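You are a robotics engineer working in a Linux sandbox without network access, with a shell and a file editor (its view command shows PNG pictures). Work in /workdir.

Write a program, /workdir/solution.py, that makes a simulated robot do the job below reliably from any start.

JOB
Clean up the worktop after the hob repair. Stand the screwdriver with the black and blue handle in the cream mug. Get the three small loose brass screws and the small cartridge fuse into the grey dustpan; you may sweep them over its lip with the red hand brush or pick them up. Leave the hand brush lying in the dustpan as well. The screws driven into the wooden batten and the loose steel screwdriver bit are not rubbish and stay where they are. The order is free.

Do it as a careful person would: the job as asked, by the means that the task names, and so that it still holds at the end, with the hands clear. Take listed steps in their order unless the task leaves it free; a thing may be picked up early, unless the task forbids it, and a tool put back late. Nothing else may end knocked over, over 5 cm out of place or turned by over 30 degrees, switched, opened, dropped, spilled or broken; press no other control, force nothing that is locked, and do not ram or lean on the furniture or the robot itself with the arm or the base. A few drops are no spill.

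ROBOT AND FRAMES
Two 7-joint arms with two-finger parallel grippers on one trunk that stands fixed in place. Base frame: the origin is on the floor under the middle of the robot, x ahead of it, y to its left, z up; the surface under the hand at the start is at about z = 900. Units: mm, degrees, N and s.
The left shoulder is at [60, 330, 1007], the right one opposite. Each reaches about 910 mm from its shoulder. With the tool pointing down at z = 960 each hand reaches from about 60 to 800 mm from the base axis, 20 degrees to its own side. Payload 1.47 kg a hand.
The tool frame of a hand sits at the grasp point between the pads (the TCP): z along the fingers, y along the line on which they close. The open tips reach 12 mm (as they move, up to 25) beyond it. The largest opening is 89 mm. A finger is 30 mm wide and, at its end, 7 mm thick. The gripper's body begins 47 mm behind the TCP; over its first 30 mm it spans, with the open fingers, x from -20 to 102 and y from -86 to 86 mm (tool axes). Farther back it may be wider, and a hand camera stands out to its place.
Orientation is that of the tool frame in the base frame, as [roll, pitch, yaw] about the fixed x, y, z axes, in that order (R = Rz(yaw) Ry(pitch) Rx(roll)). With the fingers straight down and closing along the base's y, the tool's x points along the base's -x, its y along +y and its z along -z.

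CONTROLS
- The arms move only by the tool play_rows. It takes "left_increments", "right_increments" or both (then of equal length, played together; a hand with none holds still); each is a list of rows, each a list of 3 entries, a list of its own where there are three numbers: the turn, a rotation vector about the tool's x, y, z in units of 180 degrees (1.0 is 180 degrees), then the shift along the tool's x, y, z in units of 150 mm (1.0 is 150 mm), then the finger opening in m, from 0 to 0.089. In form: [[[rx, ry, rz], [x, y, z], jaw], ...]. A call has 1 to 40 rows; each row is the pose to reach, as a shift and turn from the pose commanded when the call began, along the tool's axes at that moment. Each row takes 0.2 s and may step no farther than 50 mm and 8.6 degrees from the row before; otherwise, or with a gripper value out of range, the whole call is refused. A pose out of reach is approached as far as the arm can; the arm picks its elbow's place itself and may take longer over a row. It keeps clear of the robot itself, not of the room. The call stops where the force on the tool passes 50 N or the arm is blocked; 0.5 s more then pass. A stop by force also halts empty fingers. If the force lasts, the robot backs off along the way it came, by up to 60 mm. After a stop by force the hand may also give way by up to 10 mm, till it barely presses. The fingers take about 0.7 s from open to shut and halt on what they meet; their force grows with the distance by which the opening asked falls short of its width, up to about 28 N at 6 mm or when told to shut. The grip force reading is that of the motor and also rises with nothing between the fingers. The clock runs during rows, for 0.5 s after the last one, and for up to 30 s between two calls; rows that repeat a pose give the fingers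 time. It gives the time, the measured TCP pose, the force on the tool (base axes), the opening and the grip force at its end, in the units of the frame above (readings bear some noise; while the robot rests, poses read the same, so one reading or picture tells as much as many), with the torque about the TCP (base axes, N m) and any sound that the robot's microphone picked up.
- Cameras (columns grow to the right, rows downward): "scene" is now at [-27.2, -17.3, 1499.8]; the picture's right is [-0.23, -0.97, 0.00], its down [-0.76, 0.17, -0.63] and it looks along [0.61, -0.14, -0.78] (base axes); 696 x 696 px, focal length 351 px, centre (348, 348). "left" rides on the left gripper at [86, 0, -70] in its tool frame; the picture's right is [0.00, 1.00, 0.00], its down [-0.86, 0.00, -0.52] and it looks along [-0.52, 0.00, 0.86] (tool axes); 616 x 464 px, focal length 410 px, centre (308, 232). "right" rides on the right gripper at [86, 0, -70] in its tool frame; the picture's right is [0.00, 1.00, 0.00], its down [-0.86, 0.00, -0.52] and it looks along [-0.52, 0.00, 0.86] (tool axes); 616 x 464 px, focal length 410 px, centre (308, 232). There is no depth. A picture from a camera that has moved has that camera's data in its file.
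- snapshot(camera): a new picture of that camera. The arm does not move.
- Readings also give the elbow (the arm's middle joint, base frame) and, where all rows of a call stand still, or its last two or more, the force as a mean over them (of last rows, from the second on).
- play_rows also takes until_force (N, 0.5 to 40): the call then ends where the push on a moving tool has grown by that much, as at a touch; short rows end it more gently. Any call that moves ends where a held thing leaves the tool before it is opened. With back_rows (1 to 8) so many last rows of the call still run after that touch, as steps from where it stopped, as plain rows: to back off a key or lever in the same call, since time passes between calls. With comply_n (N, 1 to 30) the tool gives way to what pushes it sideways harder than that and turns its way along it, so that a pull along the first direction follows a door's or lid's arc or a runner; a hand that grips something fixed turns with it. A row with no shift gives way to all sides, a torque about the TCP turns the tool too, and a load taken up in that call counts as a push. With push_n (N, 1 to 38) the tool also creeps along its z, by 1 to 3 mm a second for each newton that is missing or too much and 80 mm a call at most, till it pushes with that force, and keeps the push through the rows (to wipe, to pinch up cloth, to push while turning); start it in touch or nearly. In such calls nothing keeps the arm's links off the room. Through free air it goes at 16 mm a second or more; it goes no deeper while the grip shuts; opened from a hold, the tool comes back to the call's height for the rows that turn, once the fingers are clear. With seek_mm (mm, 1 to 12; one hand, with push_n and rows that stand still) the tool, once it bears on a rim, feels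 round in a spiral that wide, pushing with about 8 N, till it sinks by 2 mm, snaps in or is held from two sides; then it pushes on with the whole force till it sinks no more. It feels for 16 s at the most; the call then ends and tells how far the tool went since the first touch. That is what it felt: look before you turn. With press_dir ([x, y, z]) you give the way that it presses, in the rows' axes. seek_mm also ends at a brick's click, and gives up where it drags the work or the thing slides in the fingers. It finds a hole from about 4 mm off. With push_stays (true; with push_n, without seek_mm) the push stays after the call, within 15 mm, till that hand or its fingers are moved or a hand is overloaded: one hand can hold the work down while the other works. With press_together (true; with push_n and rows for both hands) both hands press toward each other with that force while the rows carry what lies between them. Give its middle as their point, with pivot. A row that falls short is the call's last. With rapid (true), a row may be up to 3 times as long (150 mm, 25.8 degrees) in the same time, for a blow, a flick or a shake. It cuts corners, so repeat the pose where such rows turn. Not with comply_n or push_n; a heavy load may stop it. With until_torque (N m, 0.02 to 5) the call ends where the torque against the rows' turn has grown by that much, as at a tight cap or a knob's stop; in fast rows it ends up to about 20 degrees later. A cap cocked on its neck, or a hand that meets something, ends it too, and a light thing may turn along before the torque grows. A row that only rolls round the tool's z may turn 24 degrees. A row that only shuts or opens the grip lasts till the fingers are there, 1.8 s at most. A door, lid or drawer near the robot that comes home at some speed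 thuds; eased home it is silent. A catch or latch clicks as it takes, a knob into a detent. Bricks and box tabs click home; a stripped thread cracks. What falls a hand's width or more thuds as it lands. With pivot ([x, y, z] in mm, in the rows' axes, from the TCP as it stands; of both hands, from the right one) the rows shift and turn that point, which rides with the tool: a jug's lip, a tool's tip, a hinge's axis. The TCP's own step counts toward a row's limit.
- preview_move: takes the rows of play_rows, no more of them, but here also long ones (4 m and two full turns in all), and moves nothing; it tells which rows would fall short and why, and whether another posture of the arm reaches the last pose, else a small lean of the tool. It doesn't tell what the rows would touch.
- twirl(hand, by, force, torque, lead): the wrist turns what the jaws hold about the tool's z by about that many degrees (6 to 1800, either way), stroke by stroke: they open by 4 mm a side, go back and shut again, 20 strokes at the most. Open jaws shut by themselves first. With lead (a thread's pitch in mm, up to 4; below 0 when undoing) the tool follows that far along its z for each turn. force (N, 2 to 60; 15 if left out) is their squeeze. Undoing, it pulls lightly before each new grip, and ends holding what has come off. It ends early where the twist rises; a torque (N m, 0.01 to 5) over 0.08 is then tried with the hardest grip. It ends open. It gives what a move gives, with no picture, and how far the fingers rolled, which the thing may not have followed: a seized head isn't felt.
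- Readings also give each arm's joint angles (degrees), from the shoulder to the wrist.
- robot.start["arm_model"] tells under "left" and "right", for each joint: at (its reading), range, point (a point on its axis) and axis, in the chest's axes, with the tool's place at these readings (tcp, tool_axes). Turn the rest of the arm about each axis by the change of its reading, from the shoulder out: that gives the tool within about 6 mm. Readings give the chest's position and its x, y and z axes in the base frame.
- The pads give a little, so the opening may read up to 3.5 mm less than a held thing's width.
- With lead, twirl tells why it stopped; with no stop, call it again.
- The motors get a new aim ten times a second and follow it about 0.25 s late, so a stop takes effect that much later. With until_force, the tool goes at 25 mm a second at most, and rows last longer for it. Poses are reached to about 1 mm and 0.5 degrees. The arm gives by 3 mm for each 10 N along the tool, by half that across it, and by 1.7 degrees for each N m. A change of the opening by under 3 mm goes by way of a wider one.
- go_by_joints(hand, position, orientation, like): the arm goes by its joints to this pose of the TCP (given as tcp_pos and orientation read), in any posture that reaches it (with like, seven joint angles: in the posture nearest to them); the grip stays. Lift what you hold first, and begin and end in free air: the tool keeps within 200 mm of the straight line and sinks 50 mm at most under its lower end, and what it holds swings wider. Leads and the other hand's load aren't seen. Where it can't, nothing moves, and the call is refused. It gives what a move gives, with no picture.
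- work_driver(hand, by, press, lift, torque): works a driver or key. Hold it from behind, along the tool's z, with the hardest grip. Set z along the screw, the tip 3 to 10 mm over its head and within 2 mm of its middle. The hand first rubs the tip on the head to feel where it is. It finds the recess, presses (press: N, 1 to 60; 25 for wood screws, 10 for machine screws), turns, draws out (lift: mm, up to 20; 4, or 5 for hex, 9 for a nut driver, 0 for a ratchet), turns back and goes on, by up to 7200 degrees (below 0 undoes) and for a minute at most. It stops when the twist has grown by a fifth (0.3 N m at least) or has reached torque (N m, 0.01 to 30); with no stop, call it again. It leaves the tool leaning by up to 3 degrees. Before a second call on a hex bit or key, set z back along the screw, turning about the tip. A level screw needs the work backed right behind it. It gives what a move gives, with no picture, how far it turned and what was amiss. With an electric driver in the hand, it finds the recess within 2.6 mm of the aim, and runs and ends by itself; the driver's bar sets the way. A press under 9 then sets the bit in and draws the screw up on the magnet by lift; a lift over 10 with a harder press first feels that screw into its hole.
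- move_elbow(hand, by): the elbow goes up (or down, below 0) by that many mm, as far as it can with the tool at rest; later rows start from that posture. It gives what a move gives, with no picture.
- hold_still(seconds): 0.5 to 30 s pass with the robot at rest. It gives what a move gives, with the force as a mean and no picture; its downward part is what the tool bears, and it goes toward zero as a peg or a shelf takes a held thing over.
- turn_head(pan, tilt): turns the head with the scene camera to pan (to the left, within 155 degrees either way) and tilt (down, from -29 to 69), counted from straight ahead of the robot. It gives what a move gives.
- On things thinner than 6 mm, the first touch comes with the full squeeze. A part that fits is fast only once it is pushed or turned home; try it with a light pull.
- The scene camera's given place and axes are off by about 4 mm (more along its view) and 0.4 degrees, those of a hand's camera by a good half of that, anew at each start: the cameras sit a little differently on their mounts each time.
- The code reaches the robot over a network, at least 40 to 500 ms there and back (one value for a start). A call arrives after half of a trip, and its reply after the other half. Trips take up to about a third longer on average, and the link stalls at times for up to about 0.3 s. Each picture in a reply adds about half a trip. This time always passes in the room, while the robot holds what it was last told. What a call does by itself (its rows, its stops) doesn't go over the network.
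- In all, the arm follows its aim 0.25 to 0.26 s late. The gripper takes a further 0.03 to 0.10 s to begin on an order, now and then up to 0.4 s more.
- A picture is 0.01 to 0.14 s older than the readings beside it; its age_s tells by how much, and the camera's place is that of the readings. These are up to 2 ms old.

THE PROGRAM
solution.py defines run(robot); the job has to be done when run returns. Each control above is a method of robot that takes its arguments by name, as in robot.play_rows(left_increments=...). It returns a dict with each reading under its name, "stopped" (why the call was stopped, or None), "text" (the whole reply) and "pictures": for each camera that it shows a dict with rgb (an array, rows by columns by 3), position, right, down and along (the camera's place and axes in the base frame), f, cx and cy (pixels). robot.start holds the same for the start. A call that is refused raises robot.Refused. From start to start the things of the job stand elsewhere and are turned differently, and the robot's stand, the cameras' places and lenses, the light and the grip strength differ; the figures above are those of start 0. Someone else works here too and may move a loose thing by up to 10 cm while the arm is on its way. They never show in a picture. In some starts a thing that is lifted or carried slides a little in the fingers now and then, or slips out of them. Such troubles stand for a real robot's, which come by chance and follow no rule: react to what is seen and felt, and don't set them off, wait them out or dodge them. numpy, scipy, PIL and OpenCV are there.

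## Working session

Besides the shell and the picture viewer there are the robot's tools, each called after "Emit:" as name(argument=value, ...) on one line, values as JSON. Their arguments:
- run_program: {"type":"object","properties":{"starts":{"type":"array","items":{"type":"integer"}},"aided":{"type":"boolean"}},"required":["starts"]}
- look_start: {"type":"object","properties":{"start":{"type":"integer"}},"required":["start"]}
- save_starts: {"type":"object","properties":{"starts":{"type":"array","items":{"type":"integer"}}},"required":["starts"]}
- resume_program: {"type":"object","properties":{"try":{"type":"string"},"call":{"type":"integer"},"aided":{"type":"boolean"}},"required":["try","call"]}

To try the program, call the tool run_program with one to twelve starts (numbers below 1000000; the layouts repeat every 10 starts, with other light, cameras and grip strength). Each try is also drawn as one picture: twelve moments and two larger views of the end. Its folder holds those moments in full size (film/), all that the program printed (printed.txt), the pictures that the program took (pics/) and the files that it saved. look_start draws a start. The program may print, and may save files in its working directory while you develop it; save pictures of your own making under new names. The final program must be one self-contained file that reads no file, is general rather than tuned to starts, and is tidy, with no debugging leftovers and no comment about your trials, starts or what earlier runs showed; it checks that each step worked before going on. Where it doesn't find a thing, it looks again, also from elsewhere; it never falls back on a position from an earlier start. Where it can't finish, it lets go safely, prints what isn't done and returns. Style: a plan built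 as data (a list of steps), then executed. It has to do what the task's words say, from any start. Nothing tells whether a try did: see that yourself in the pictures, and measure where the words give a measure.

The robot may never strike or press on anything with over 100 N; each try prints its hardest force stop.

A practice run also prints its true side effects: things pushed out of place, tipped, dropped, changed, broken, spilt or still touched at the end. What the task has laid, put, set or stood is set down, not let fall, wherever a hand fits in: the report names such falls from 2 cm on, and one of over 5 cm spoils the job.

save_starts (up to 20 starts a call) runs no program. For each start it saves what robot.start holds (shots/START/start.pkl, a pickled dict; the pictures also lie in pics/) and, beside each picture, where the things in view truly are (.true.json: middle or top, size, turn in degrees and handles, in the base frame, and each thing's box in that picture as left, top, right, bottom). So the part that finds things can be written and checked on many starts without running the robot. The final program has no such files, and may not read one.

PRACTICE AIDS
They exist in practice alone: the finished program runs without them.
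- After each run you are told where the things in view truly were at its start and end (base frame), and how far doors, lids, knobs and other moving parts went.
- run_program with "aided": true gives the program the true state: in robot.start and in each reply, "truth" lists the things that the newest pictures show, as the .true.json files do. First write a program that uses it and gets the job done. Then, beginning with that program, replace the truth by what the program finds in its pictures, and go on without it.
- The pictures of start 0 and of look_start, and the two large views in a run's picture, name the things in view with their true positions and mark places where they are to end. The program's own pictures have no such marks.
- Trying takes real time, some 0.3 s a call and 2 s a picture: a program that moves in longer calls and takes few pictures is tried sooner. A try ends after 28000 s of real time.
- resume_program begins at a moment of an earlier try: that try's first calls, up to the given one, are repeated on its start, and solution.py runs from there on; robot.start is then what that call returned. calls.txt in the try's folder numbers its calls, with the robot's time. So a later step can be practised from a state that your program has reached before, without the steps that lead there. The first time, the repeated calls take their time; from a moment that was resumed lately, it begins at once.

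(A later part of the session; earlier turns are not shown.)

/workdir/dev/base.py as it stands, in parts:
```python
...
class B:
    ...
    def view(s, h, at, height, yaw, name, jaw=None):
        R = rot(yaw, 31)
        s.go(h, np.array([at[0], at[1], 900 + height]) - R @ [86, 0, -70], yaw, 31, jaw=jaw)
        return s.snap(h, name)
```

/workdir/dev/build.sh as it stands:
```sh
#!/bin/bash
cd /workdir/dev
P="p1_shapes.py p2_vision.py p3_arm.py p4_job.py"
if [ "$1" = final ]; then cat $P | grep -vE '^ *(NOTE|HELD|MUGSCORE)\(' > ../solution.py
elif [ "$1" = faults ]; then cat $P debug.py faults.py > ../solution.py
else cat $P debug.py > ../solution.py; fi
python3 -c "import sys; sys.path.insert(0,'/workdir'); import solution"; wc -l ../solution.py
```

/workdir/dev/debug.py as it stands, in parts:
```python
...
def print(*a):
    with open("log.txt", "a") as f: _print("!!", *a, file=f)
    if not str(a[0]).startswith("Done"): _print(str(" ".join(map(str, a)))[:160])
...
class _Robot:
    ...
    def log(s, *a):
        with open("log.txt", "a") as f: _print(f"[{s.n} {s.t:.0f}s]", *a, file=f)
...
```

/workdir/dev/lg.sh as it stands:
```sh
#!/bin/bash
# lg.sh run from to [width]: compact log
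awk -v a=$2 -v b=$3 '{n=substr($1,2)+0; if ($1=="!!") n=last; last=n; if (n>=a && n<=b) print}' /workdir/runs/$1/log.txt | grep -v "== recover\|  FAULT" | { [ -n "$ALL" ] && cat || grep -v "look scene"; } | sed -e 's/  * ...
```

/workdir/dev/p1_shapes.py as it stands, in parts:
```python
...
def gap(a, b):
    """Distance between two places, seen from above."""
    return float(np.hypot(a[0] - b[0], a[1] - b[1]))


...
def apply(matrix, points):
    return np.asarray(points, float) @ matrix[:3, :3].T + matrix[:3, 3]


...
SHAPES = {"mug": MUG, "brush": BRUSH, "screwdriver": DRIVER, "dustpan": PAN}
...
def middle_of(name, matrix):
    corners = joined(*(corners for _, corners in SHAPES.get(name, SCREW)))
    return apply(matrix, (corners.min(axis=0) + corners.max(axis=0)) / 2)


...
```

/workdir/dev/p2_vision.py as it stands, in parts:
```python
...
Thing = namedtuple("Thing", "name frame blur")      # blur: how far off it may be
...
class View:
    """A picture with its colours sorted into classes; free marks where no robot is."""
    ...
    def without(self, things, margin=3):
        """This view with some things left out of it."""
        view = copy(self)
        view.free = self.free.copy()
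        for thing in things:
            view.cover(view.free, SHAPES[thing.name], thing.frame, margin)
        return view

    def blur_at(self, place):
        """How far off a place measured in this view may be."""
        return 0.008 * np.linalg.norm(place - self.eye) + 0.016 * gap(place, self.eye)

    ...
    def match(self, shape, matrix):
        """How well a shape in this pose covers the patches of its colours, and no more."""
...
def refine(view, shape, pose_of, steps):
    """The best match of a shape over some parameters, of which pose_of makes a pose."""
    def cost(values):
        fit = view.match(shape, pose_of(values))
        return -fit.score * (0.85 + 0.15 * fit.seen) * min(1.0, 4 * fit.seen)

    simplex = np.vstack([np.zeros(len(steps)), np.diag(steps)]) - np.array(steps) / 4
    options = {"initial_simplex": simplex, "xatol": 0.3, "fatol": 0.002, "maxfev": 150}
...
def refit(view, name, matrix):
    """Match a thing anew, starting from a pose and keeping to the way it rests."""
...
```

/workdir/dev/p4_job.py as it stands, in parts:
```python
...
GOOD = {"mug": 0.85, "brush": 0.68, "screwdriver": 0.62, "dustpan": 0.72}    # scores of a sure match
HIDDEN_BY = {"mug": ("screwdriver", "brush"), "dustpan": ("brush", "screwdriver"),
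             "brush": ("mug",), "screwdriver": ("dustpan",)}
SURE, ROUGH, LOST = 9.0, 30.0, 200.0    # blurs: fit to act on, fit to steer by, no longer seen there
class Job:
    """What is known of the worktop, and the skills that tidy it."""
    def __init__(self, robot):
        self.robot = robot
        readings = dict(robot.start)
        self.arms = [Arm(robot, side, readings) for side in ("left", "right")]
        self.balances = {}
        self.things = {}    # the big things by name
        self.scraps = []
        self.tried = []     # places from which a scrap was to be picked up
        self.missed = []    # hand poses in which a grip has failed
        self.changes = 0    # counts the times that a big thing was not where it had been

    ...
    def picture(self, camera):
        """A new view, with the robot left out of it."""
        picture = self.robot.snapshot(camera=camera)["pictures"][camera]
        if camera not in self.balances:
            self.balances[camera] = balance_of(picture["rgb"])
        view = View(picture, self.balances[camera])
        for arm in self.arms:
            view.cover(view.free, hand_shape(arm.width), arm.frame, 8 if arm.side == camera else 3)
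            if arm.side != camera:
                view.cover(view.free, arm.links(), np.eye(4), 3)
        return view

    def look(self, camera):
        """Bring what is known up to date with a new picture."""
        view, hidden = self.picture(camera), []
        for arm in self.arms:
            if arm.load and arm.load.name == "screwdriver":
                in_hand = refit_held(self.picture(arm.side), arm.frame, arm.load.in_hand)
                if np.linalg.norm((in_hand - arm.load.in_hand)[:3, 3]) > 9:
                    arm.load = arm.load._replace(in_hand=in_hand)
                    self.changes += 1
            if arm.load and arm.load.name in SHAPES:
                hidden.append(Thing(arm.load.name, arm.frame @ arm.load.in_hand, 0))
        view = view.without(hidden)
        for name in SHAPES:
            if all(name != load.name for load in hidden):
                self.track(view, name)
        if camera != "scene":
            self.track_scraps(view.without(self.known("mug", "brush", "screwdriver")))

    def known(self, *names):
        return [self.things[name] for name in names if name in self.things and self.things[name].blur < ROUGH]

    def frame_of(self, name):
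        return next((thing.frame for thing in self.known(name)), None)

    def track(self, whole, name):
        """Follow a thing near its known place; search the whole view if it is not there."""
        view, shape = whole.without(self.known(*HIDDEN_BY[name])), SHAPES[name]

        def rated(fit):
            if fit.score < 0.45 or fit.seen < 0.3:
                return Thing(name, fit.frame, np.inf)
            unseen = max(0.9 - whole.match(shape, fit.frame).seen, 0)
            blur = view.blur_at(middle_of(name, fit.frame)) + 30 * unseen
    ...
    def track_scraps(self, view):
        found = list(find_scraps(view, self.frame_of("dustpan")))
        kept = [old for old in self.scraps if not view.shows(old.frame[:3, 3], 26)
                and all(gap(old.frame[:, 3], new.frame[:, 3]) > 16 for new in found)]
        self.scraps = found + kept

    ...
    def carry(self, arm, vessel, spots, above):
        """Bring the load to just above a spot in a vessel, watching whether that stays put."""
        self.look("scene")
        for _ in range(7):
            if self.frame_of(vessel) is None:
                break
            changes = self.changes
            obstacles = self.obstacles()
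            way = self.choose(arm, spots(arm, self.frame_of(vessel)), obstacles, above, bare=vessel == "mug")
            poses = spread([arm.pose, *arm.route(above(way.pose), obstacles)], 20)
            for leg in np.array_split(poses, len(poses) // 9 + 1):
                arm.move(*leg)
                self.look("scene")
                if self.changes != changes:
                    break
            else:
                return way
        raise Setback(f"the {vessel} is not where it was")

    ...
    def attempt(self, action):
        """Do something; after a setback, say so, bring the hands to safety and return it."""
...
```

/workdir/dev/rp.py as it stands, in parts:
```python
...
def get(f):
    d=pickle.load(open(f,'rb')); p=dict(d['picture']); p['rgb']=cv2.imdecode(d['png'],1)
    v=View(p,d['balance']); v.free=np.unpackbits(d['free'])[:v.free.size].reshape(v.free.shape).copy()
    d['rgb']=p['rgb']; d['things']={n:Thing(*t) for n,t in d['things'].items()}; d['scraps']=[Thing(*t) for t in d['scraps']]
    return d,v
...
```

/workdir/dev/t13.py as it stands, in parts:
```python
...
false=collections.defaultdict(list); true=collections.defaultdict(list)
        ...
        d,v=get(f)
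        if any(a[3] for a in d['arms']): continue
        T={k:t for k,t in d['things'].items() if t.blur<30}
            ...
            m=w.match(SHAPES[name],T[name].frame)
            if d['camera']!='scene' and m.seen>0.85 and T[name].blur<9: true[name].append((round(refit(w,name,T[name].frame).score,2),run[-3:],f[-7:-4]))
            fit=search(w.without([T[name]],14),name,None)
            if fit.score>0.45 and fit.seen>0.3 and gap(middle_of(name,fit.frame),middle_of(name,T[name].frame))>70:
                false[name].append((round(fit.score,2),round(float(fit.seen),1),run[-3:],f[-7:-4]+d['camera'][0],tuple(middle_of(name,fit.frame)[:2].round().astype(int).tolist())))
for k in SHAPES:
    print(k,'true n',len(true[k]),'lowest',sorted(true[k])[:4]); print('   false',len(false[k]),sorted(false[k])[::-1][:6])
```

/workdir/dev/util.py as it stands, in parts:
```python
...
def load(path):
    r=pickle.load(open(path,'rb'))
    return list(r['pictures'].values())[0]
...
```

Emit:
run_program(starts=[3301,7412,15523,24634,38745,51856,64967,71078,81189,91290,101305,211413])

```text
start 3301: the program ran to its end; ended at 948 s after 648 calls; force stops 0; side effects: none; picture: runs/016_start3301/film.png
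truly, at the start (base frame, mm): bit screwdriver middle [622.0, 303.0, 914.0], turned 108.0 degrees; case screw middle [444.0, -107.0, 904.0], turned -50.0 degrees; dustpan middle [440.0, -428.0, 932.0], turned 90.0 degrees; case screw middle [505.0, -60.0, 904.0], turned -90.0 degrees; case screw middle [425.0, -20.0, 904.0], turned -90.0 degrees; 13 amp fuse middle [507.0, -140.0, 903.0], turned -90.0 degrees; hand brush middle [362.0, 61.0, 939.0], turned 86.0 degrees; mug middle [487.0, 131.0, 947.0], turned 17.0 degrees; front right outer spade middle [713.0, 565.0, 937.0], turned 80.0 degrees; black test lead middle [657.0, -48.0, 905.0]; small heating element middle [705.0, 465.0, 934.0], turned 80.0 degrees; front right inner spade middle [737.0, 559.0, 936.0], turned 80.0 degrees; front right black wire middle [735.0, 592.0, 930.0]; black test probe middle [717.0, -184.0, 907.0], turned -90.0 degrees; red test probe middle [717.0, -160.0, 907.0], turned -90.0 degrees
truly, at the end (base frame, mm): bit screwdriver middle [637.0, 289.0, 914.0], turned 119.0 degrees; mug top [464.0, 119.0, 907.0], turned 19.0 degrees; dustpan middle [440.0, -428.0, 932.0], turned 90.0 degrees; case screw middle [417.0, -429.0, 907.0], turned 178.0 degrees; 13 amp fuse middle [372.0, -428.0, 906.0], turned -180.0 degrees; hand brush middle [391.0, -366.0, 943.0], turned 0.0 degrees
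truly, parts that move: meter dial turns from 0 (shut) to 165 (open) degrees: 0 at the start, 0 to 0 on the way, 0 at the end; top tool drawer slides from 0 (shut) to 420 (open) mm: 0 at the start, 0 to 0 on the way, 0 at the end; second tool drawer slides from 0 (shut) to 420 (open) mm: 0 at the start, 0 to 0 on the way, 0 at the end
Setback: the screwdriver did not go into the mug
Setback: the screwdriver did not go into the mug
Setback: the screwdriver did not go into the mug
Setback: the screwdriver did not go into the mug
Setback: the screwdriver did not go into the mug
Setback: the screwdriver did not go into the mug
Setback: the screwdriver did not go into the mug
Setback: the screwdriver did not go into the mug
Setback: the screwdriver did not go into the mug
Setback: the screwdriver did not go into the mug
Setback: the screwdriver did not go into the mug
Setback: the screwdriver did not go into the mug
NOT done: the screwdriver standing in the mug
END calls 648 time 948.3 cpu 106

start 7412: the program ran to its end; ended at 305 s after 182 calls; force stops 0; side effects: none; picture: runs/016_start7412/film.png
truly, at the start (base frame, mm): bit screwdriver middle [572.0, 353.0, 914.0], turned 108.0 degrees; mug top [464.0, 183.0, 907.0], turned -104.0 degrees; case screw middle [394.0, -57.0, 904.0], turned -50.0 degrees; dustpan middle [390.0, -378.0, 932.0], turned 90.0 degrees; case screw middle [455.0, -10.0, 904.0], turned -90.0 degrees; case screw middle [375.0, 30.0, 904.0], turned -90.0 degrees; 13 amp fuse middle [457.0, -90.0, 903.0], turned -90.0 degrees; hand brush middle [311.0, -29.0, 939.0], turned -98.0 degrees; mug middle [460.0, 166.0, 947.0], turned -104.0 degrees; black lead plug middle [623.0, 132.0, 943.0], turned -90.0 degrees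; red lead plug middle [623.0, 108.0, 943.0], turned -90.0 degrees; black test lead middle [607.0, 2.0, 905.0]; meter dial middle [678.0, 120.0, 939.0], turned to 0.0 degrees (shut 0.0, open 165.0); red test lead middle [642.0, 2.0, 905.0]; multimeter middle [690.0, 120.0, 919.0], turned -90.0 degrees; impact driver middle [740.0, 334.0, 1039.0], turned -67.0 degrees
truly, at the end (base frame, mm): bit screwdriver middle [465.0, 164.0, 993.0], turned 165.0 degrees; dustpan middle [391.0, -378.0, 932.0], turned 90.0 degrees; case screw middle [369.0, -384.0, 907.0], turned -177.0 degrees; case screw middle [417.0, -385.0, 907.0], turned -160.0 degrees; 13 amp fuse middle [323.0, -381.0, 906.0], turned 180.0 degrees; hand brush middle [444.0, -323.0, 943.0], turned 180.0 degrees; support batten middle [555.0, -680.0, 922.0], turned -90.0 degrees
truly, parts that move: meter dial turns from 0 (shut) to 165 (open) degrees: 0 at the start, 0 to 0 on the way, 0 at the end; top tool drawer slides from 0 (shut) to 420 (open) mm: 0 at the start, 0 to 0 on the way, 0 at the end; second tool drawer slides from 0 (shut) to 420 (open) mm: 0 at the start, 0 to 0 on the way, 0 at the end
END calls 182 time 305.2 cpu 29

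start 15523: the program ran to its end; ended at 273 s after 189 calls; force stops 0; side effects: none; picture: runs/016_start15523/film.png
truly, at the start (base frame, mm): bit screwdriver middle [672.0, 353.0, 914.0], turned 108.0 degrees; case screw middle [494.0, -56.0, 904.0], turned -50.0 degrees; dustpan middle [490.0, -378.0, 932.0], turned 90.0 degrees; case screw middle [555.0, -10.0, 904.0], turned -90.0 degrees; case screw middle [475.0, 30.0, 904.0], turned -90.0 degrees; 13 amp fuse middle [557.0, -90.0, 903.0], turned -90.0 degrees; hand brush middle [390.0, 91.0, 939.0], turned -90.0 degrees; mug middle [490.0, 111.0, 947.0], turned 85.0 degrees
truly, at the end (base frame, mm): bit screwdriver middle [488.0, 74.0, 992.0], turned 169.0 degrees; mug top [489.0, 93.0, 907.0], turned 85.0 degrees; dustpan middle [490.0, -378.0, 932.0], turned 90.0 degrees; 13 amp fuse middle [423.0, -383.0, 906.0], turned -179.0 degrees; hand brush middle [541.0, -322.0, 943.0], turned -180.0 degrees
truly, parts that move: meter dial turns from 0 (shut) to 165 (open) degrees: 0 at the start, 0 to 0 on the way, 0 at the end; top tool drawer slides from 0 (shut) to 420 (open) mm: 0 at the start, 0 to 0 on the way, 0 at the end; second tool drawer slides from 0 (shut) to 420 (open) mm: 0 at the start, 0 to 0 on the way, 0 at the end
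END calls 189 time 273.1 cpu 33

start 24634: the program ran to its end; ended at 262 s after 185 calls; force stops 0; side effects: none; picture: runs/016_start24634/film.png
truly, at the start (base frame, mm): bit screwdriver middle [622.0, 303.0, 914.0], turned 108.0 degrees; mug top [437.0, 111.0, 907.0], turned -49.0 degrees; case screw middle [444.0, -107.0, 904.0], turned -50.0 degrees; dustpan middle [440.0, -428.0, 932.0], turned 90.0 degrees; case screw middle [505.0, -60.0, 904.0], turned -90.0 degrees; case screw middle [425.0, -20.0, 904.0], turned -90.0 degrees; 13 amp fuse middle [507.0, -140.0, 903.0], turned -90.0 degrees; hand brush middle [340.0, 41.0, 939.0], turned -90.0 degrees; mug middle [449.0, 97.0, 947.0], turned -49.0 degrees; black lead plug middle [673.0, 82.0, 943.0], turned -90.0 degrees; red lead plug middle [673.0, 58.0, 943.0], turned -90.0 degrees; black test lead middle [657.0, -48.0, 905.0]; meter dial middle [728.0, 70.0, 939.0], turned to 0.0 degrees (shut 0.0, open 165.0); red test lead middle [692.0, -48.0, 905.0]; multimeter middle [740.0, 70.0, 919.0], turned -90.0 degrees
truly, at the end (base frame, mm): bit screwdriver middle [432.0, 94.0, 993.0], turned 166.0 degrees; dustpan middle [440.0, -428.0, 932.0], turned 90.0 degrees; case screw middle [416.0, -430.0, 907.0], turned 175.0 degrees; 13 amp fuse middle [371.0, -427.0, 906.0], turned 179.0 degrees; hand brush middle [489.0, -367.0, 943.0], turned 180.0 degrees
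truly, parts that move: meter dial turns from 0 (shut) to 165 (open) degrees: 0 at the start, 0 to 0 on the way, 0 at the end; top tool drawer slides from 0 (shut) to 420 (open) mm: 0 at the start, 0 to 0 on the way, 0 at the end; second tool drawer slides from 0 (shut) to 420 (open) mm: 0 at the start, 0 to 0 on the way, 0 at the end
END calls 185 time 261.7 cpu 24

start 38745: the program ran to its end; ended at 376 s after 214 calls; force stops 0; side effects: none; picture: runs/016_start38745/film.png
truly, at the start (base frame, mm): bit screwdriver middle [672.0, 253.0, 914.0], turned 108.0 degrees; case screw middle [494.0, -157.0, 904.0], turned -50.0 degrees; dustpan middle [490.0, -478.0, 932.0], turned 90.0 degrees; case screw middle [555.0, -110.0, 904.0], turned -90.0 degrees; case screw middle [475.0, -70.0, 904.0], turned -90.0 degrees; 13 amp fuse middle [557.0, -190.0, 903.0], turned -90.0 degrees; hand brush middle [379.0, 18.0, 939.0], turned -82.0 degrees; front right outer spade middle [763.0, 515.0, 937.0], turned 80.0 degrees; small heating element middle [755.0, 415.0, 934.0], turned 80.0 degrees
truly, at the end (base frame, mm): bit screwdriver middle [547.0, 32.0, 993.0], turned -84.0 degrees; dustpan middle [490.0, -478.0, 932.0], turned 90.0 degrees; hand brush middle [541.0, -421.0, 943.0], turned 180.0 degrees
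truly, parts that move: meter dial turns from 0 (shut) to 165 (open) degrees: 0 at the start, 0 to 0 on the way, 0 at the end; top tool drawer slides from 0 (shut) to 420 (open) mm: 0 at the start, 0 to 0 on the way, 0 at the end; second tool drawer slides from 0 (shut) to 420 (open) mm: 0 at the start, 0 to 0 on the way, 0 at the end; slim cupboard door turns from 0 (shut) to 100 (open) degrees: 0 at the start, 0 to 0 on the way, 0 at the end
END calls 214 time 376.1 cpu 42

start 51856: the program ran to its end; ended at 271 s after 183 calls; force stops 0; side effects: none; picture: runs/016_start51856/film.png
truly, at the start (base frame, mm): bit screwdriver middle [622.0, 253.0, 914.0], turned 108.0 degrees; mug top [461.0, 78.0, 907.0], turned -102.0 degrees; case screw middle [444.0, -157.0, 904.0], turned -50.0 degrees; dustpan middle [440.0, -478.0, 932.0], turned 90.0 degrees; case screw middle [505.0, -110.0, 904.0], turned -90.0 degrees; case screw middle [425.0, -70.0, 904.0], turned -90.0 degrees; 13 amp fuse middle [507.0, -190.0, 903.0], turned -90.0 degrees; hand brush middle [344.0, -30.0, 939.0], turned -80.0 degrees; mug middle [457.0, 60.0, 947.0], turned -102.0 degrees
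truly, at the end (base frame, mm): bit screwdriver middle [457.0, 59.0, 993.0], turned 166.0 degrees; dustpan middle [440.0, -478.0, 932.0], turned 90.0 degrees; 13 amp fuse middle [371.0, -484.0, 906.0], turned 180.0 degrees; hand brush middle [483.0, -422.0, 943.0], turned 180.0 degrees
truly, parts that move: meter dial turns from 0 (shut) to 165 (open) degrees: 0 at the start, 0 to 0 on the way, 0 at the end; top tool drawer slides from 0 (shut) to 420 (open) mm: 0 at the start, 0 to 0 on the way, 0 at the end; second tool drawer slides from 0 (shut) to 420 (open) mm: 0 at the start, 0 to 0 on the way, 0 at the end; slim cupboard door turns from 0 (shut) to 100 (open) degrees: 0 at the start, 0 to 0 on the way, 0 at the end
END calls 183 time 271.0 cpu 28

start 64967: the program ran to its end; ended at 312 s after 180 calls; force stops 0; side effects: none; picture: runs/016_start64967/film.png
truly, at the start (base frame, mm): bit screwdriver middle [622.0, 303.0, 914.0], turned 108.0 degrees; mug top [550.0, 133.0, 907.0], turned 176.0 degrees; case screw middle [444.0, -107.0, 904.0], turned -50.0 degrees; dustpan middle [440.0, -428.0, 932.0], turned 90.0 degrees; case screw middle [505.0, -60.0, 904.0], turned -90.0 degrees; case screw middle [425.0, -20.0, 904.0], turned -90.0 degrees; 13 amp fuse middle [507.0, -140.0, 903.0], turned -90.0 degrees; hand brush middle [334.0, -36.0, 939.0], turned -95.0 degrees; mug middle [532.0, 134.0, 947.0], turned 176.0 degrees; black lead plug middle [673.0, 82.0, 943.0], turned -90.0 degrees; red lead plug middle [673.0, 58.0, 943.0], turned -90.0 degrees
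truly, at the end (base frame, mm): bit screwdriver middle [552.0, 114.0, 993.0], turned 165.0 degrees; mug top [550.0, 133.0, 907.0], turned 175.0 degrees; dustpan middle [440.0, -428.0, 932.0], turned 90.0 degrees; case screw middle [421.0, -432.0, 907.0], turned -162.0 degrees; 13 amp fuse middle [372.0, -432.0, 906.0], turned -179.0 degrees; hand brush middle [490.0, -370.0, 943.0], turned -179.0 degrees
truly, parts that move: meter dial turns from 0 (shut) to 165 (open) degrees: 0 at the start, 0 to 0 on the way, 0 at the end; top tool drawer slides from 0 (shut) to 420 (open) mm: 0 at the start, 0 to 0 on the way, 0 at the end; second tool drawer slides from 0 (shut) to 420 (open) mm: 0 at the start, 0 to 0 on the way, 0 at the end
END calls 180 time 311.7 cpu 28

start 71078: the program ran to its end; ended at 256 s after 183 calls; force stops 0; side effects: none; picture: runs/016_start71078/film.png
truly, at the start (base frame, mm): bit screwdriver middle [622.0, 303.0, 914.0], turned 108.0 degrees; mug top [490.0, 71.0, 907.0], turned 112.0 degrees; case screw middle [444.0, -107.0, 904.0], turned -50.0 degrees; dustpan middle [440.0, -428.0, 932.0], turned 90.0 degrees; case screw middle [505.0, -60.0, 904.0], turned -90.0 degrees; case screw middle [425.0, -20.0, 904.0], turned -90.0 degrees; 13 amp fuse middle [507.0, -140.0, 903.0], turned -90.0 degrees; hand brush middle [373.0, -2.0, 939.0], turned -92.0 degrees; mug middle [483.0, 87.0, 947.0], turned 112.0 degrees
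truly, at the end (base frame, mm): bit screwdriver middle [490.0, 52.0, 992.0], turned 174.0 degrees; mug top [490.0, 71.0, 907.0], turned 112.0 degrees; dustpan middle [440.0, -428.0, 932.0], turned 90.0 degrees; case screw middle [415.0, -429.0, 907.0], turned 178.0 degrees; 13 amp fuse middle [371.0, -428.0, 906.0], turned 180.0 degrees; hand brush middle [488.0, -366.0, 943.0], turned 180.0 degrees
truly, parts that move: meter dial turns from 0 (shut) to 165 (open) degrees: 0 at the start, 0 to 0 on the way, 0 at the end; top tool drawer slides from 0 (shut) to 420 (open) mm: 0 at the start, 0 to 0 on the way, 0 at the end; second tool drawer slides from 0 (shut) to 420 (open) mm: 0 at the start, 0 to 0 on the way, 0 at the end; slim cupboard door turns from 0 (shut) to 100 (open) degrees: 0 at the start, 0 to 0 on the way, 0 at the end
END calls 183 time 255.5 cpu 27

start 81189: the program ran to its end; ended at 296 s after 187 calls; force stops 0; side effects: none; picture: runs/016_start81189/film.png
truly, at the start (base frame, mm): bit screwdriver middle [672.0, 353.0, 914.0], turned 108.0 degrees; mug top [527.0, 104.0, 907.0], turned 143.0 degrees; case screw middle [494.0, -57.0, 904.0], turned -50.0 degrees; dustpan middle [490.0, -378.0, 932.0], turned 90.0 degrees; case screw middle [555.0, -10.0, 904.0], turned -90.0 degrees; case screw middle [475.0, 30.0, 904.0], turned -90.0 degrees; 13 amp fuse middle [557.0, -90.0, 903.0], turned -90.0 degrees; hand brush middle [397.0, 2.0, 939.0], turned -92.0 degrees; mug middle [513.0, 115.0, 947.0], turned 143.0 degrees
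truly, at the end (base frame, mm): bit screwdriver middle [526.0, 85.0, 993.0], turned 158.0 degrees; mug top [527.0, 104.0, 907.0], turned 143.0 degrees; dustpan middle [490.0, -378.0, 932.0], turned 90.0 degrees; 13 amp fuse middle [419.0, -379.0, 906.0], turned 180.0 degrees; hand brush middle [536.0, -319.0, 943.0], turned 179.0 degrees
truly, parts that move: meter dial turns from 0 (shut) to 165 (open) degrees: 0 at the start, 0 to 0 on the way, 0 at the end; top tool drawer slides from 0 (shut) to 420 (open) mm: 0 at the start, 0 to 0 on the way, 0 at the end; second tool drawer slides from 0 (shut) to 420 (open) mm: 0 at the start, 0 to 0 on the way, 0 at the end
END calls 187 time 295.4 cpu 25

start 91290: the program ran to its end; ended at 309 s after 184 calls; force stops 0; side effects: none; picture: runs/016_start91290/film.png
truly, at the start (base frame, mm): bit screwdriver middle [622.0, 303.0, 914.0], turned 108.0 degrees; mug top [503.0, 93.0, 907.0], turned -109.0 degrees; case screw middle [444.0, -106.0, 904.0], turned -50.0 degrees; dustpan middle [440.0, -428.0, 932.0], turned 90.0 degrees; case screw middle [505.0, -60.0, 904.0], turned -90.0 degrees; case screw middle [425.0, -20.0, 904.0], turned -90.0 degrees; 13 amp fuse middle [507.0, -140.0, 903.0], turned -90.0 degrees; hand brush middle [340.0, 41.0, 939.0], turned -90.0 degrees; mug middle [497.0, 76.0, 947.0], turned -109.0 degrees; black lead plug middle [673.0, 82.0, 943.0], turned -90.0 degrees; red lead plug middle [673.0, 58.0, 943.0], turned -90.0 degrees; black test lead middle [657.0, -48.0, 905.0]; black test probe middle [717.0, -184.0, 907.0], turned -90.0 degrees
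truly, at the end (base frame, mm): bit screwdriver middle [507.0, 75.0, 992.0], turned 159.0 degrees; dustpan middle [441.0, -428.0, 932.0], turned 90.0 degrees; case screw middle [415.0, -432.0, 907.0], turned 180.0 degrees; 13 amp fuse middle [375.0, -431.0, 906.0], turned -1.0 degrees; hand brush middle [491.0, -368.0, 943.0], turned -180.0 degrees
truly, parts that move: meter dial turns from 0 (shut) to 165 (open) degrees: 0 at the start, 0 to 0 on the way, 0 at the end; top tool drawer slides from 0 (shut) to 420 (open) mm: 0 at the start, 0 to 0 on the way, 0 at the end; second tool drawer slides from 0 (shut) to 420 (open) mm: 0 at the start, 0 to 0 on the way, 0 at the end
END calls 184 time 308.7 cpu 27

start 101305: the program ran to its end; ended at 329 s after 188 calls; force stops 0; side effects: none; picture: runs/016_start101305/film.png
truly, at the start (base frame, mm): bit screwdriver middle [672.0, 253.0, 914.0], turned 108.0 degrees; case screw middle [494.0, -157.0, 904.0], turned -50.0 degrees; dustpan middle [490.0, -478.0, 932.0], turned 90.0 degrees; case screw middle [555.0, -110.0, 904.0], turned -90.0 degrees; case screw middle [475.0, -70.0, 904.0], turned -90.0 degrees; 13 amp fuse middle [557.0, -190.0, 903.0], turned -90.0 degrees; hand brush middle [379.0, 18.0, 939.0], turned -82.0 degrees; mug middle [538.0, 39.0, 947.0], turned -141.0 degrees; front right outer spade middle [763.0, 515.0, 937.0], turned 80.0 degrees; small heating element middle [755.0, 415.0, 934.0], turned 80.0 degrees
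truly, at the end (base frame, mm): bit screwdriver middle [549.0, 33.0, 993.0], turned -178.0 degrees; dustpan middle [490.0, -478.0, 932.0], turned 90.0 degrees; hand brush middle [538.0, -417.0, 943.0], turned 180.0 degrees
truly, parts that move: meter dial turns from 0 (shut) to 165 (open) degrees: 0 at the start, 0 to 0 on the way, 0 at the end; top tool drawer slides from 0 (shut) to 420 (open) mm: 0 at the start, 0 to 0 on the way, 0 at the end; second tool drawer slides from 0 (shut) to 420 (open) mm: 0 at the start, 0 to 0 on the way, 0 at the end; slim cupboard door turns from 0 (shut) to 100 (open) degrees: 0 at the start, 0 to 0 on the way, 0 at the end
END calls 188 time 328.6 cpu 25

start 211413: the program ran to its end; ended at 311 s after 189 calls; force stops 0; side effects: none; picture: runs/016_start211413/film.png
truly, at the start (base frame, mm): bit screwdriver middle [672.0, 353.0, 914.0], turned 108.0 degrees; case screw middle [494.0, -57.0, 904.0], turned -50.0 degrees; dustpan middle [490.0, -378.0, 932.0], turned 90.0 degrees; case screw middle [555.0, -10.0, 904.0], turned -90.0 degrees; case screw middle [475.0, 30.0, 904.0], turned -90.0 degrees; 13 amp fuse middle [557.0, -90.0, 903.0], turned -90.0 degrees; hand brush middle [390.0, 91.0, 939.0], turned -90.0 degrees; mug middle [490.0, 111.0, 947.0], turned 85.0 degrees
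truly, at the end (base frame, mm): bit screwdriver middle [486.0, 74.0, 992.0], turned 154.0 degrees; dustpan middle [491.0, -378.0, 932.0], turned 90.0 degrees; 13 amp fuse middle [427.0, -374.0, 906.0], turned -180.0 degrees; hand brush middle [539.0, -315.0, 943.0], turned -180.0 degrees
truly, parts that move: meter dial turns from 0 (shut) to 165 (open) degrees: 0 at the start, 0 to 0 on the way, 0 at the end; top tool drawer slides from 0 (shut) to 420 (open) mm: 0 at the start, 0 to 0 on the way, 0 at the end; second tool drawer slides from 0 (shut) to 420 (open) mm: 0 at the start, 0 to 0 on the way, 0 at the end
END calls 189 time 310.9 cpu 27
```

```bash
cd /workdir/dev; n=$(grep "== stand" ../runs/016_start3301/log.txt | head -1 | tr -d '[' | cut -d' ' -f1); ./lg.sh 016_start3301 $((n+5)) $((n+34)) 130; grep -B1 "did not go" ../runs/016_start3301/log.txt | grep rows | sed 's/  */ /g' | cut -c1-130 | head -12
```

```text
5 == inspect drv
6 l 8 [542 296 1196] [180 -30 0] w 88 
7 look left mug[434 113]-167b14 brush[352 53]85b12 drv[630 302]18b4 pan[430 -354]-90b16 
7 == inspect mug
8 l 8 [365 112 1195] [-180 -31 0] w 88 
9 look left mug[488 129]17b4 brush[361 59]86b4 drv[630 302]18b4 pan[430 -354]-90b16 s[423 -24] s[442 -113] s[504 -65] f[508 -146]
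9 == inspect brush
10 l 4 [293 60 1193] [-180 -31 0 ] w 88 
11 look left mug[488 129]17b4 brush[362 59]86b3 drv[630 302]18b4 pan[430 -354]-90b16 s[424 -23] s[443 -113] s[505 -64] f[509 -145]
11 == inspect pan
12 l 1 [294 60 1210] [179 -31 0 ] w 88 
13 l 11 [332 490 1249 ] [179 0 19] w 88 
14 r 6 [362 -353 1195] [179 -31 0 ] w 89 
15 look right mug[488 129]17b4 brush[362 59]86b3 drv[630 302]18b4 pan[440 -350]-90b4 s[441 -105] f[507 -137] s[424 -23] s[505 -64]
16 choose [507 -137 924 359 0 ] jaw 30 cost 0.0
17 r 10 [506 -137 1034] [179 0 0 ] w 29 
18 look right mug[488 129]17b4 brush[362 59]86b3 drv[630 302]18b4 pan[440 -350]-90b4 s[501 -58] f[505 -138] s[441 -105] s[424 -23]
19 choose [505 -138 924 0 0 ] jaw 30 cost 0.0
20 r 21 [506 -137 933] [-179 -0 -0] w 29 
21 r 13 [506 -137 925] [-179 -0 0 ] w 29  TOUCH 
22 r 1 [506 -137 925] [-179 -0 0 ] w 5 
23 r 1 [505 -138 941] [-179 -0 -0] w 5 
25 choose [372 -425 928 -90 0 ] jaw 17 cost 4.5
26 r 8 [463 -235 943 ] [179 -0 -29] w 5 
28 r 8 [415 -328 940] [-179 0 -59] w 5 
30 r 8 [372 -424 945] [-180 0 -90] w 5 
32 r 2 [371 -425 938] [179 0 -90 ] w 5 
33 r 14 [372 -426 928] [179 0 -89] w 5  TOUCH 
34 r 1 [371 -426 929] [179 0 -89] w 5 
[174 242s] rows left 23 [ 454.3 110.7 1061.4] [-179.8 56.1 90.2] w 31.9 q [ -6 -14 10 130 62 74 69] stopped in row 23 (left hand):
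[212 299s] rows left 23 [ 452. 110.9 1062.1] [179.6 55.9 90. ] w 31.5 q [ 1 -14 4 130 61 72 70] stopped in row 23 (left hand): TOU
[250 355s] rows left 23 [ 454.1 109.4 1061.3] [180. 56.3 89.9] w 31.6 q [ 4 -13 1 130 61 72 70] stopped in row 23 (left hand): TOU
[291 414s] rows left 23 [ 452.6 110.8 1060.1] [-179.7 57.6 90.3] w 31.4 q [ 9 -13 -4 131 61 72 69] stopped in row 23 (left hand): 
[344 494s] rows left 23 [ 451.3 110. 1060.9] [179.7 57.4 89.6] w 32.0 q [ 9 -14 -4 131 61 71 69] stopped in row 23 (left hand): TO
[381 550s] rows left 23 [ 450.3 106.5 1062.7] [-179.8 57.7 90.3] w 31.4 q [ 15 -14 -8 131 61 70 70] stopped in row 23 (left hand):
[419 610s] rows left 24 [ 449.5 106.8 1062.8] [-179.9 57.8 90.2] w 31.6 q [ 19 -14 -12 131 60 69 70] stopped in row 24 (left hand)
[456 664s] rows left 23 [ 447.4 87.7 1119.9] [-179.9 58.1 89.7] w 32.0 q [ 24 -17 -14 126 58 70 79] stopped in row 12 (left hand):
[506 736s] rows left 23 [ 446.1 86.4 1119.7] [179.9 57.7 89.9] w 31.7 q [ 23 -17 -13 126 58 70 80] stopped in row 12 (left hand): 
[547 794s] rows left 23 [ 448. 101. 1061.7] [179.9 54. 90. ] w 32.0 q [ 27 -16 -17 131 55 65 75] stopped in row 23 (left hand): TO
[589 854s] rows left 23 [ 446.9 100. 1062.4] [-179.6 53.9 90.4] w 31.7 q [ 29 -16 -19 131 54 65 76] stopped in row 23 (left hand):
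[627 909s] rows left 23 [ 448.1 84.5 1129.4] [179.8 58.5 90. ] w 31.7 q [ 33 -18 -21 125 56 68 82] stopped in row 10 (left hand): 
```

```bash
cd /workdir/dev; ALL=1 ./lg.sh 016_start3301 150 182 130; python3 - <<'E'
import sys; sys.path.insert(0,'/workdir/dev')
from rp import *
for run in sorted(glob.glob('/workdir/runs/016_*')):
    ls=open(run+'/log.txt').read().split('\n')
    i=next((i for i,l in enumerate(ls) if 'mugscore' in l),None)
    if i:
        ch=[l for l in ls[:i] if 'choose' in l][-1]; t=ls[i-1]
        print(run[14:],'planned z',ch.split('[')[2].split()[2],'touch z',t.split('[')[2].split()[2].rstrip(']'),'rows',t.split()[4], [l.split('shift')[1] for l in ls[:i] if 'held' in l][-1])
E
```

```text
150 l 1 [586 290 931] [-179 -20 18] w 31 
151 l 4 [588 288 999] [179 -20 18] w 31 
153 held 0.94 seen 1.00 shift [-2 0 9] pitch -4.1
153 look scene mug[435 114]-169b14 pan[440 -350]-90b5 brush[388 -364]-0b3 f[370 -425] s[416 -424] s[461 -425] s[508 -422]
154 choose [454 116 1043 90 -60] jaw 54 cost 14.0
155 l 8 [518 189 1085] [179 -20 18] w 31 
157 held 0.94 seen 1.00 shift [-0 -1 0 ] pitch -0.0
157 look scene mug[436 114]-167b14 pan[440 -350]-90b5 brush[388 -364]-0b3 f[370 -425] s[416 -424] s[461 -425] s[508 -422]
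158 l 8 [503 160 1104] [-179 1 37] w 31 
160 held 0.95 seen 1.00 shift [-0 -1 -2] pitch 1.2
160 look scene mug[436 114]-169b14 pan[440 -350]-90b5 brush[388 -364]-0b3 f[370 -425] s[416 -424] s[461 -425] s[508 -422]
161 l 8 [487 132 1127] [-179 22 56] w 31 
163 held 0.93 seen 1.00 shift [-1 -0 -2] pitch 0.9
163 look scene mug[436 114]-169b14 pan[440 -350]-90b5 brush[388 -364]-0b3 f[370 -425] s[416 -424] s[461 -425] s[508 -422]
164 l 7 [469 109 1148] [179 41 72] w 31 
166 held 0.94 seen 1.00 shift [-1 -0 -7] pitch 3.1
166 look scene mug[436 113]-168b14 pan[440 -350]-90b5 brush[388 -364]-0b3 f[370 -425] s[416 -424] s[461 -425] s[508 -422]
167 l 7 [454 87 1166] [180 60 90] w 31 
169 held 0.92 seen 1.00 shift [-2 -1 -9 ] pitch 3.9
169 look scene mug[437 113]-167b14 pan[440 -350]-90b5 brush[388 -364]-0b3 f[370 -425] s[416 -424] s[461 -425] s[508 -422]
170 choose [454 116 1042 90 -56] jaw 54 cost 14.0
171 l 2 [455 84 1167 ] [-179 56 90] w 31 
173 held 0.91 seen 1.00 shift [0 -0 0] pitch -0.1
173 look scene mug[436 114]-169b14 pan[440 -350]-90b5 brush[388 -364]-0b3 f[370 -425] s[416 -424] s[461 -425] s[508 -422]
174 l 23 [454 110 1061] [-179 56 90] w 31  TOUCH 
!! Setback: the drv did not go into the mug
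175 l 1 [454 110 1061] [179 56 89] w 31 
176 l 40 [545 224 1050] [-179 -19 18] w 31 
177 l 8 [588 290 944] [-180 -20 18 ] w 31 
178 l 16 [587 290 931] [-180 -20 18] w 31  TOUCH 
179 l 1 [587 290 931] [-180 -20 18] w 46 
180 l 2 [569 282 990 ] [179 -20 18] w 46 
181 l 6 [568 285 1208] [179 -20 18] w 46 
181 == inspect mug
182 l 8 [368 114 1192] [-179 -31 -0] w 88 
016_start101305 planned z 1045.9 touch z 1047.7 rows 20  [-2.2  1.  -6.8] pitch 2.9
016_start15523 planned z 1044.2 touch z 1048.6 rows 20  [-0.5  0.7  1. ] pitch -0.4
016_start211413 planned z 1046. touch z 1047.5 rows 20  [-1.2  0.3 -5.8] pitch 2.5
016_start24634 planned z 1043.8 touch z 1047.1 rows 20  [-0.1 -0.5  0.9] pitch -0.4
016_start38745 planned z 1043.5 touch z 1043.9 rows 19  [-0.8 -0.3 -0.5] pitch 0.2
016_start51856 planned z 1045.9 touch z 1044.8 rows 19  [-4.9 -1.  -5.6] pitch 2.5
016_start64967 planned z 1044.7 touch z 1045.6 rows 20  [ 0.3  0.  -3.5] pitch 1.5
016_start71078 planned z 1045.8 touch z 1048. rows 20  [ 0.3 -0.3 -0.5] pitch 0.2
016_start7412 planned z 1048.1 touch z 1049.2 rows 20  [ 0.1  0.2 -4.2] pitch 1.8
016_start81189 planned z 1045.9 touch z 1047.7 rows 20  [-2.1  0.9 -3.2] pitch 1.4
016_start91290 planned z 1045.9 touch z 1047.8 rows 20  [-0.8 -0.2 -2.5] pitch 1.1
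```

```bash
cd /workdir/dev; cat > t16.py <<'E'
from rp import *
for run in sorted(sum((glob.glob('/workdir/runs/'+p) for p in sys.argv[1:]),[])):
    fs=sorted(glob.glob(run+'/look*.pkl'))
    ds=[pickle.load(open(f,'rb')) for f in fs[:7]]
    if ds[0]['camera']!='scene': continue
    a={n:Thing(*t) for n,t in ds[0]['things'].items()}; out={}
    for d in ds[1:]:
        if any(x[3] for x in d['arms']): break
        for n,t in d['things'].items():
            t=Thing(*t)
            if n in a and t.blur<9:
                p=SHAPES[n][0][1].mean(0)
                out[n]=(apply(t.frame,p)-apply(a[n].frame,p))[:2]
    m=np.median(list(out.values()),axis=0)
    print(run[18:].ljust(12),'median',m.round().astype(int),' '.join(f"{n[:3]}{(out[n]-m).round().astype(int)}b{a[n].blur:.0f}" for n in SHAPES if n in out))
E
python3 t16.py '016_*' '011_*' '015_*' | sed 's/  */ /g; s/\[ /[/g'
```

```text
start120 median [0 9] mug[3 -1]b15 bru[-3 0]b11 scr[5 0]b19 dus[-5 2]b16
start121 median [-1 4] mug[2 -1]b14 bru[2 1]b12 scr[-2 -2]b19 dus[-6 9]b16
start122 median [1 -5] mug[0 -1]b14 bru[3 1]b11 scr[-6 -6]b19 dus[0 5]b14
start123 median [6 6] mug[2 -1]b14 bru[-2 1]b12 scr[8 8]b20 dus[-2 -5]b16
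start124 median [-6 -4] mug[4 0]b14 bru[0 0]b11 scr[-1 -2]b19 dus[0 2]b16
start125 median [-6 -3] mug[1 0]b15 bru[-1 -1]b12 scr[-4 0]b20 dus[6 2]b17
start126 median [-3 -5] mug[2 0]b14 bru[1 0]b11 scr[-2 -3]b19 dus[-1 7]b17
start127 median [-1 2] mug[1 0]b16 bru[-1 0]b11 scr[1 0]b19 dus[-1 -4]b16
start128 median [2 -1] mug[3 0]b15 bru[1 2]b12 scr[-2 0]b19 dus[-1 -1]b16
start129 median [-7 -5] mug[2 -1]b15 bru[2 1]b12 scr[-2 -5]b21 dus[-3 1]b16
start212 median [-3 4] mug[1 -2]b14 bru[1 2]b11 scr[-3 -6]b19 dus[-1 2]b15
start213 median [-6 3] mug[2 -2]b14 bru[-2 2]b13 scr[5 -3]b21 dus[-5 2]b16
start215 median [-2 4] mug[1 3]b16 bru[-1 -3]b12 scr[-5 1]b20 dus[2 -1]b17
start216 median [-6 0] mug[2 0]b14 bru[1 4]b11 scr[-1 -3]b19 dus[-3 0]b17
start101305 median [0 1] mug[2 0]b15 bru[0 -2]b12 scr[0 0]b20 dus[-5 3]b17
start15523 median [-6 -2] mug[1 -1]b14 bru[-4 1]b13 scr[-1 1]b21 dus[4 -4]b16
start211413 median [3 0] mug[1 -2]b14 bru[-4 2]b13 scr[6 4]b20 dus[-1 -4]b16
start24634 median [4 1] mug[3 0]b14 bru[-1 2]b11 scr[-2 -2]b19 dus[1 0]b16
start3301 median [14 6] mug[5 0]b14 bru[-5 0]b12 scr[5 4]b19 dus[-5 -2]b16
start38745 median [-19 1] mug[2 -1]b16 bru[5 1]b12 scr[-6 -7]b20 dus[-2 6]b18
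start51856 median [3 0] mug[4 0]b14 bru[-3 2]b11 scr[3 0]b19 dus[-7 -2]b17
start64967 median [-3 4] mug[6 0]b16 bru[-1 2]b11 scr[1 0]b19 dus[-4 -2]b16
start71078 median [-2 7] mug[3 -2]b14 bru[1 1]b12 scr[-1 -1]b19 dus[-1 3]b16
start7412 median [-8 4] mug[1 2]b14 bru[4 0]b11 scr[-2 0]b19 dus[-1 -2]b15
start81189 median [-12 1] mug[4 -1]b16 bru[-4 1]b13 scr[4 -3]b21 dus[-11 3]b17
start91290 median [-5 4] mug[1 0]b14 bru[-1 0]b11 scr[2 0]b19 dus[-2 -3]b16
```

```bash
cd /workdir/dev; python3 - <<'E'
s=open('p4_job.py').read()
s=s.replace('''        self.balances = {}
''','''        self.balances = {}  # of each camera's colours
        self.scene_error = np.zeros(3)
''')
s=s.replace('''        view = View(picture, self.balances[camera])
''','''        view = View(picture, self.balances[camera])
        view.eye -= self.scene_error * (camera == "scene")
''')
s=s.replace('''            self.track_scraps(view.without(self.known("mug", "brush", "screwdriver")))

''','''            self.track_scraps(view.without(self.known("mug", "brush", "screwdriver")))
        return view

    def align(self, overview):
        """The scene camera sits a little off on its mount; what the hands have seen tells how far."""
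        errors = []
        for name, matrix, blur in self.things.values():
            if blur < SURE:
                fit = refit(overview.without(self.known(*HIDDEN_BY[name])), name, matrix)
                error = apply(fit.frame - matrix, SHAPES[name][0][1].mean(axis=0))
                if fit.score > GOOD[name] and fit.seen > 0.6 and np.linalg.norm(error) < 35:
                    errors.append(error * (1, 1, 0))
        if errors:
            self.scene_error += np.median(errors, axis=0)

''')
s=s.replace('''        self.look("scene")
        for name in ("screwdriver", "mug", "brush", "dustpan"):
            self.attempt(partial(Job.inspect, name=name))
''','''        overview = self.look("scene")
        for name in ("screwdriver", "mug", "brush", "dustpan"):
            self.attempt(partial(Job.inspect, name=name))
        self.align(overview)
''')
open('p4_job.py','w').write(s)
E
cat > t17.py <<'E'
# align() on stored runs, then: how far off is the scene camera's mug and pan during the carries?
from rp import *
class J(Job):
    def __init__(s): s.changes=0; s.scene_error=np.zeros(3)
for run in sorted(sum((glob.glob('/workdir/runs/'+p) for p in sys.argv[1:]),[])):
    fs=sorted(glob.glob(run+'/look*.pkl')); d0,v0=get(fs[0]); j=J(); j.things={}
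    for f in fs[1:6]:
        d=pickle.load(open(f,'rb'))
        if d['camera']=='scene': break
        j.things={n:Thing(*t) for n,t in d['things'].items()}
    j.align(v0); worst={'mug':0,'dustpan':0}; base=dict(j.things); ch=0
    for f in fs[6:62]:
        if pickle.load(open(f,'rb'))['camera']!='scene': continue
        d,v=get(f); v.eye-=j.scene_error
        held=[Thing(a[3][0],a[1]@a[3][1],0) for a in d['arms'] if a[3] and a[3][0] in SHAPES]; v=v.without(held)
        for name in worst:
            j.things={n:t for n,t in d['things'].items()}; j.things[name]=base[name]; j.changes=0
            w=v.without(j.known(*HIDDEN_BY[name])); fit=refit(w,name,base[name].frame); p=SHAPES[name][0][1].mean(0)
            if fit.seen>0.6 and fit.score>GOOD[name]: worst[name]=max(worst[name],gap(apply(fit.frame,p),apply(base[name].frame,p)))
            j.track(v,name); ch+=j.changes
    print(run[18:],j.scene_error[:2].round(),{k:round(x) for k,x in worst.items()},'changes',ch)
E
python3 t17.py '016_start[1-3]*' > /tmp/a.txt & python3 t17.py '016_start[4-9]*' > /tmp/b.txt; wait; cat /tmp/a.txt /tmp/b.txt; ./build.sh
```

```text
start101305 [-1. -1.] {'mug': 1, 'dustpan': 10} changes 0
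start15523 [4. 2.] {'mug': 2, 'dustpan': 7} changes 0
start211413 [-4.  1.] {'mug': 2, 'dustpan': 6} changes 0
start24634 [-3. -1.] {'mug': 4, 'dustpan': 3} changes 0
start3301 [-14.  -5.] {'mug': 6, 'dustpan': 470} changes 0
start38745 [14. -3.] {'mug': 5, 'dustpan': 9} changes 0
start51856 [-4.  1.] {'mug': 4, 'dustpan': 9} changes 0
start64967 [ 1. -4.] {'mug': 4, 'dustpan': 8} changes 0
start71078 [ 2. -7.] {'mug': 4, 'dustpan': 5} changes 0
start7412 [ 8. -4.] {'mug': 2, 'dustpan': 4} changes 0
start81189 [12. -2.] {'mug': 5, 'dustpan': 11} changes 0
start91290 [ 3. -3.] {'mug': 3, 'dustpan': 6} changes 0
1247 ../solution.py
```

```bash
cd /workdir/dev; python3 - <<'E'
s=open('p2_vision.py').read()
s=s.replace('''    def cost(values):
        fit = view.match(shape, pose_of(values))
''','''    def cost(values):
        if np.abs(values / steps).max() > 10:
            return 0.0
        fit = view.match(shape, pose_of(values))
''')
open('p2_vision.py','w').write(s)
s=open('t13.py').read()
s=s.replace("if any(a[3] for a in d['arms']): continue","if any(a[3] for a in d['arms']) and (d['camera']!='scene' or int(f[-7:-4])%3): continue")
s=s.replace("            if d['camera']!='scene' and m.seen>0.85 and T[name].blur<9: true[name].append((round(refit(w,name,T[name].frame).score,2),run[-3:],f[-7:-4]))\n","")
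s=s.replace("if fit.score>0.45 and fit.seen>0.3 and","if fit.score>GOOD[name]-0.05 and fit.seen>0.3 and w.blur_at(middle_of(name,fit.frame))+30*max(0.9-fit.seen,0)<30 and")
s=s.replace("print(k,'true n',len(true[k]),'lowest',sorted(true[k])[:4]); print('   false',len(false[k]),sorted(false[k])[::-1][:6])","print(k,len(false[k]),sorted(false[k])[::-1][:4],'SCENE',[x for x in sorted(false[k])[::-1] if x[3][-1]=='s'][:4])")
open('t13.py','w').write(s)
E
python3 t13.py '016_start[1-3][0-8][0-9][0-9][0-9]*' > /tmp/a.txt & python3 t13.py '016_start[4-9]*' > /tmp/b.txt; wait; cat /tmp/a.txt /tmp/b.txt | tr -d "'" | cut -c1-330
```

```text
mug 2 [(0.81, 0.4, 413, 013r, (640, -516)), (0.8, 0.4, 305, 186r, (639, -620))] SCENE []
brush 0 [] SCENE []
screwdriver 0 [] SCENE []
dustpan 65 [(0.85, 0.5, 745, 044r, (263, -367)), (0.83, 0.3, 523, 140l, (359, 317)), (0.82, 0.5, 745, 146l, (471, 106)), (0.82, 0.4, 523, 083r, (378, 199))] SCENE [(0.72, 1.0, 413, 162s, (753, 481)), (0.72, 0.8, 523, 165s, (766, 488)), (0.7, 1.0, 523, 003s, (853, 513)), (0.7, 1.0, 413, 123s, (743, 481))]
mug 8 [(0.83, 0.4, 856, 013r, (586, -619)), (0.83, 0.4, 412, 013r, (538, -517)), (0.82, 0.4, 189, 185r, (634, -517)), (0.81, 0.5, 078, 013r, (587, -566))] SCENE []
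brush 1 [(0.64, 0.6, 078, 159s, (658, 63))] SCENE [(0.64, 0.6, 078, 159s, (658, 63))]
screwdriver 0 [] SCENE []
dustpan 50 [(0.82, 0.9, 967, 080r, (344, -371)), (0.81, 0.9, 078, 080r, (345, -369)), (0.79, 0.5, 078, 134l, (326, 273)), (0.79, 0.4, 967, 131l, (328, 273))] SCENE [(0.71, 1.0, 189, 175s, (754, 487)), (0.71, 1.0, 189, 123s, (755, 488)), (0.71, 1.0, 189, 102s, (753, 489)), (0.71, 1.0, 189, 096s, (756, 489))]
```

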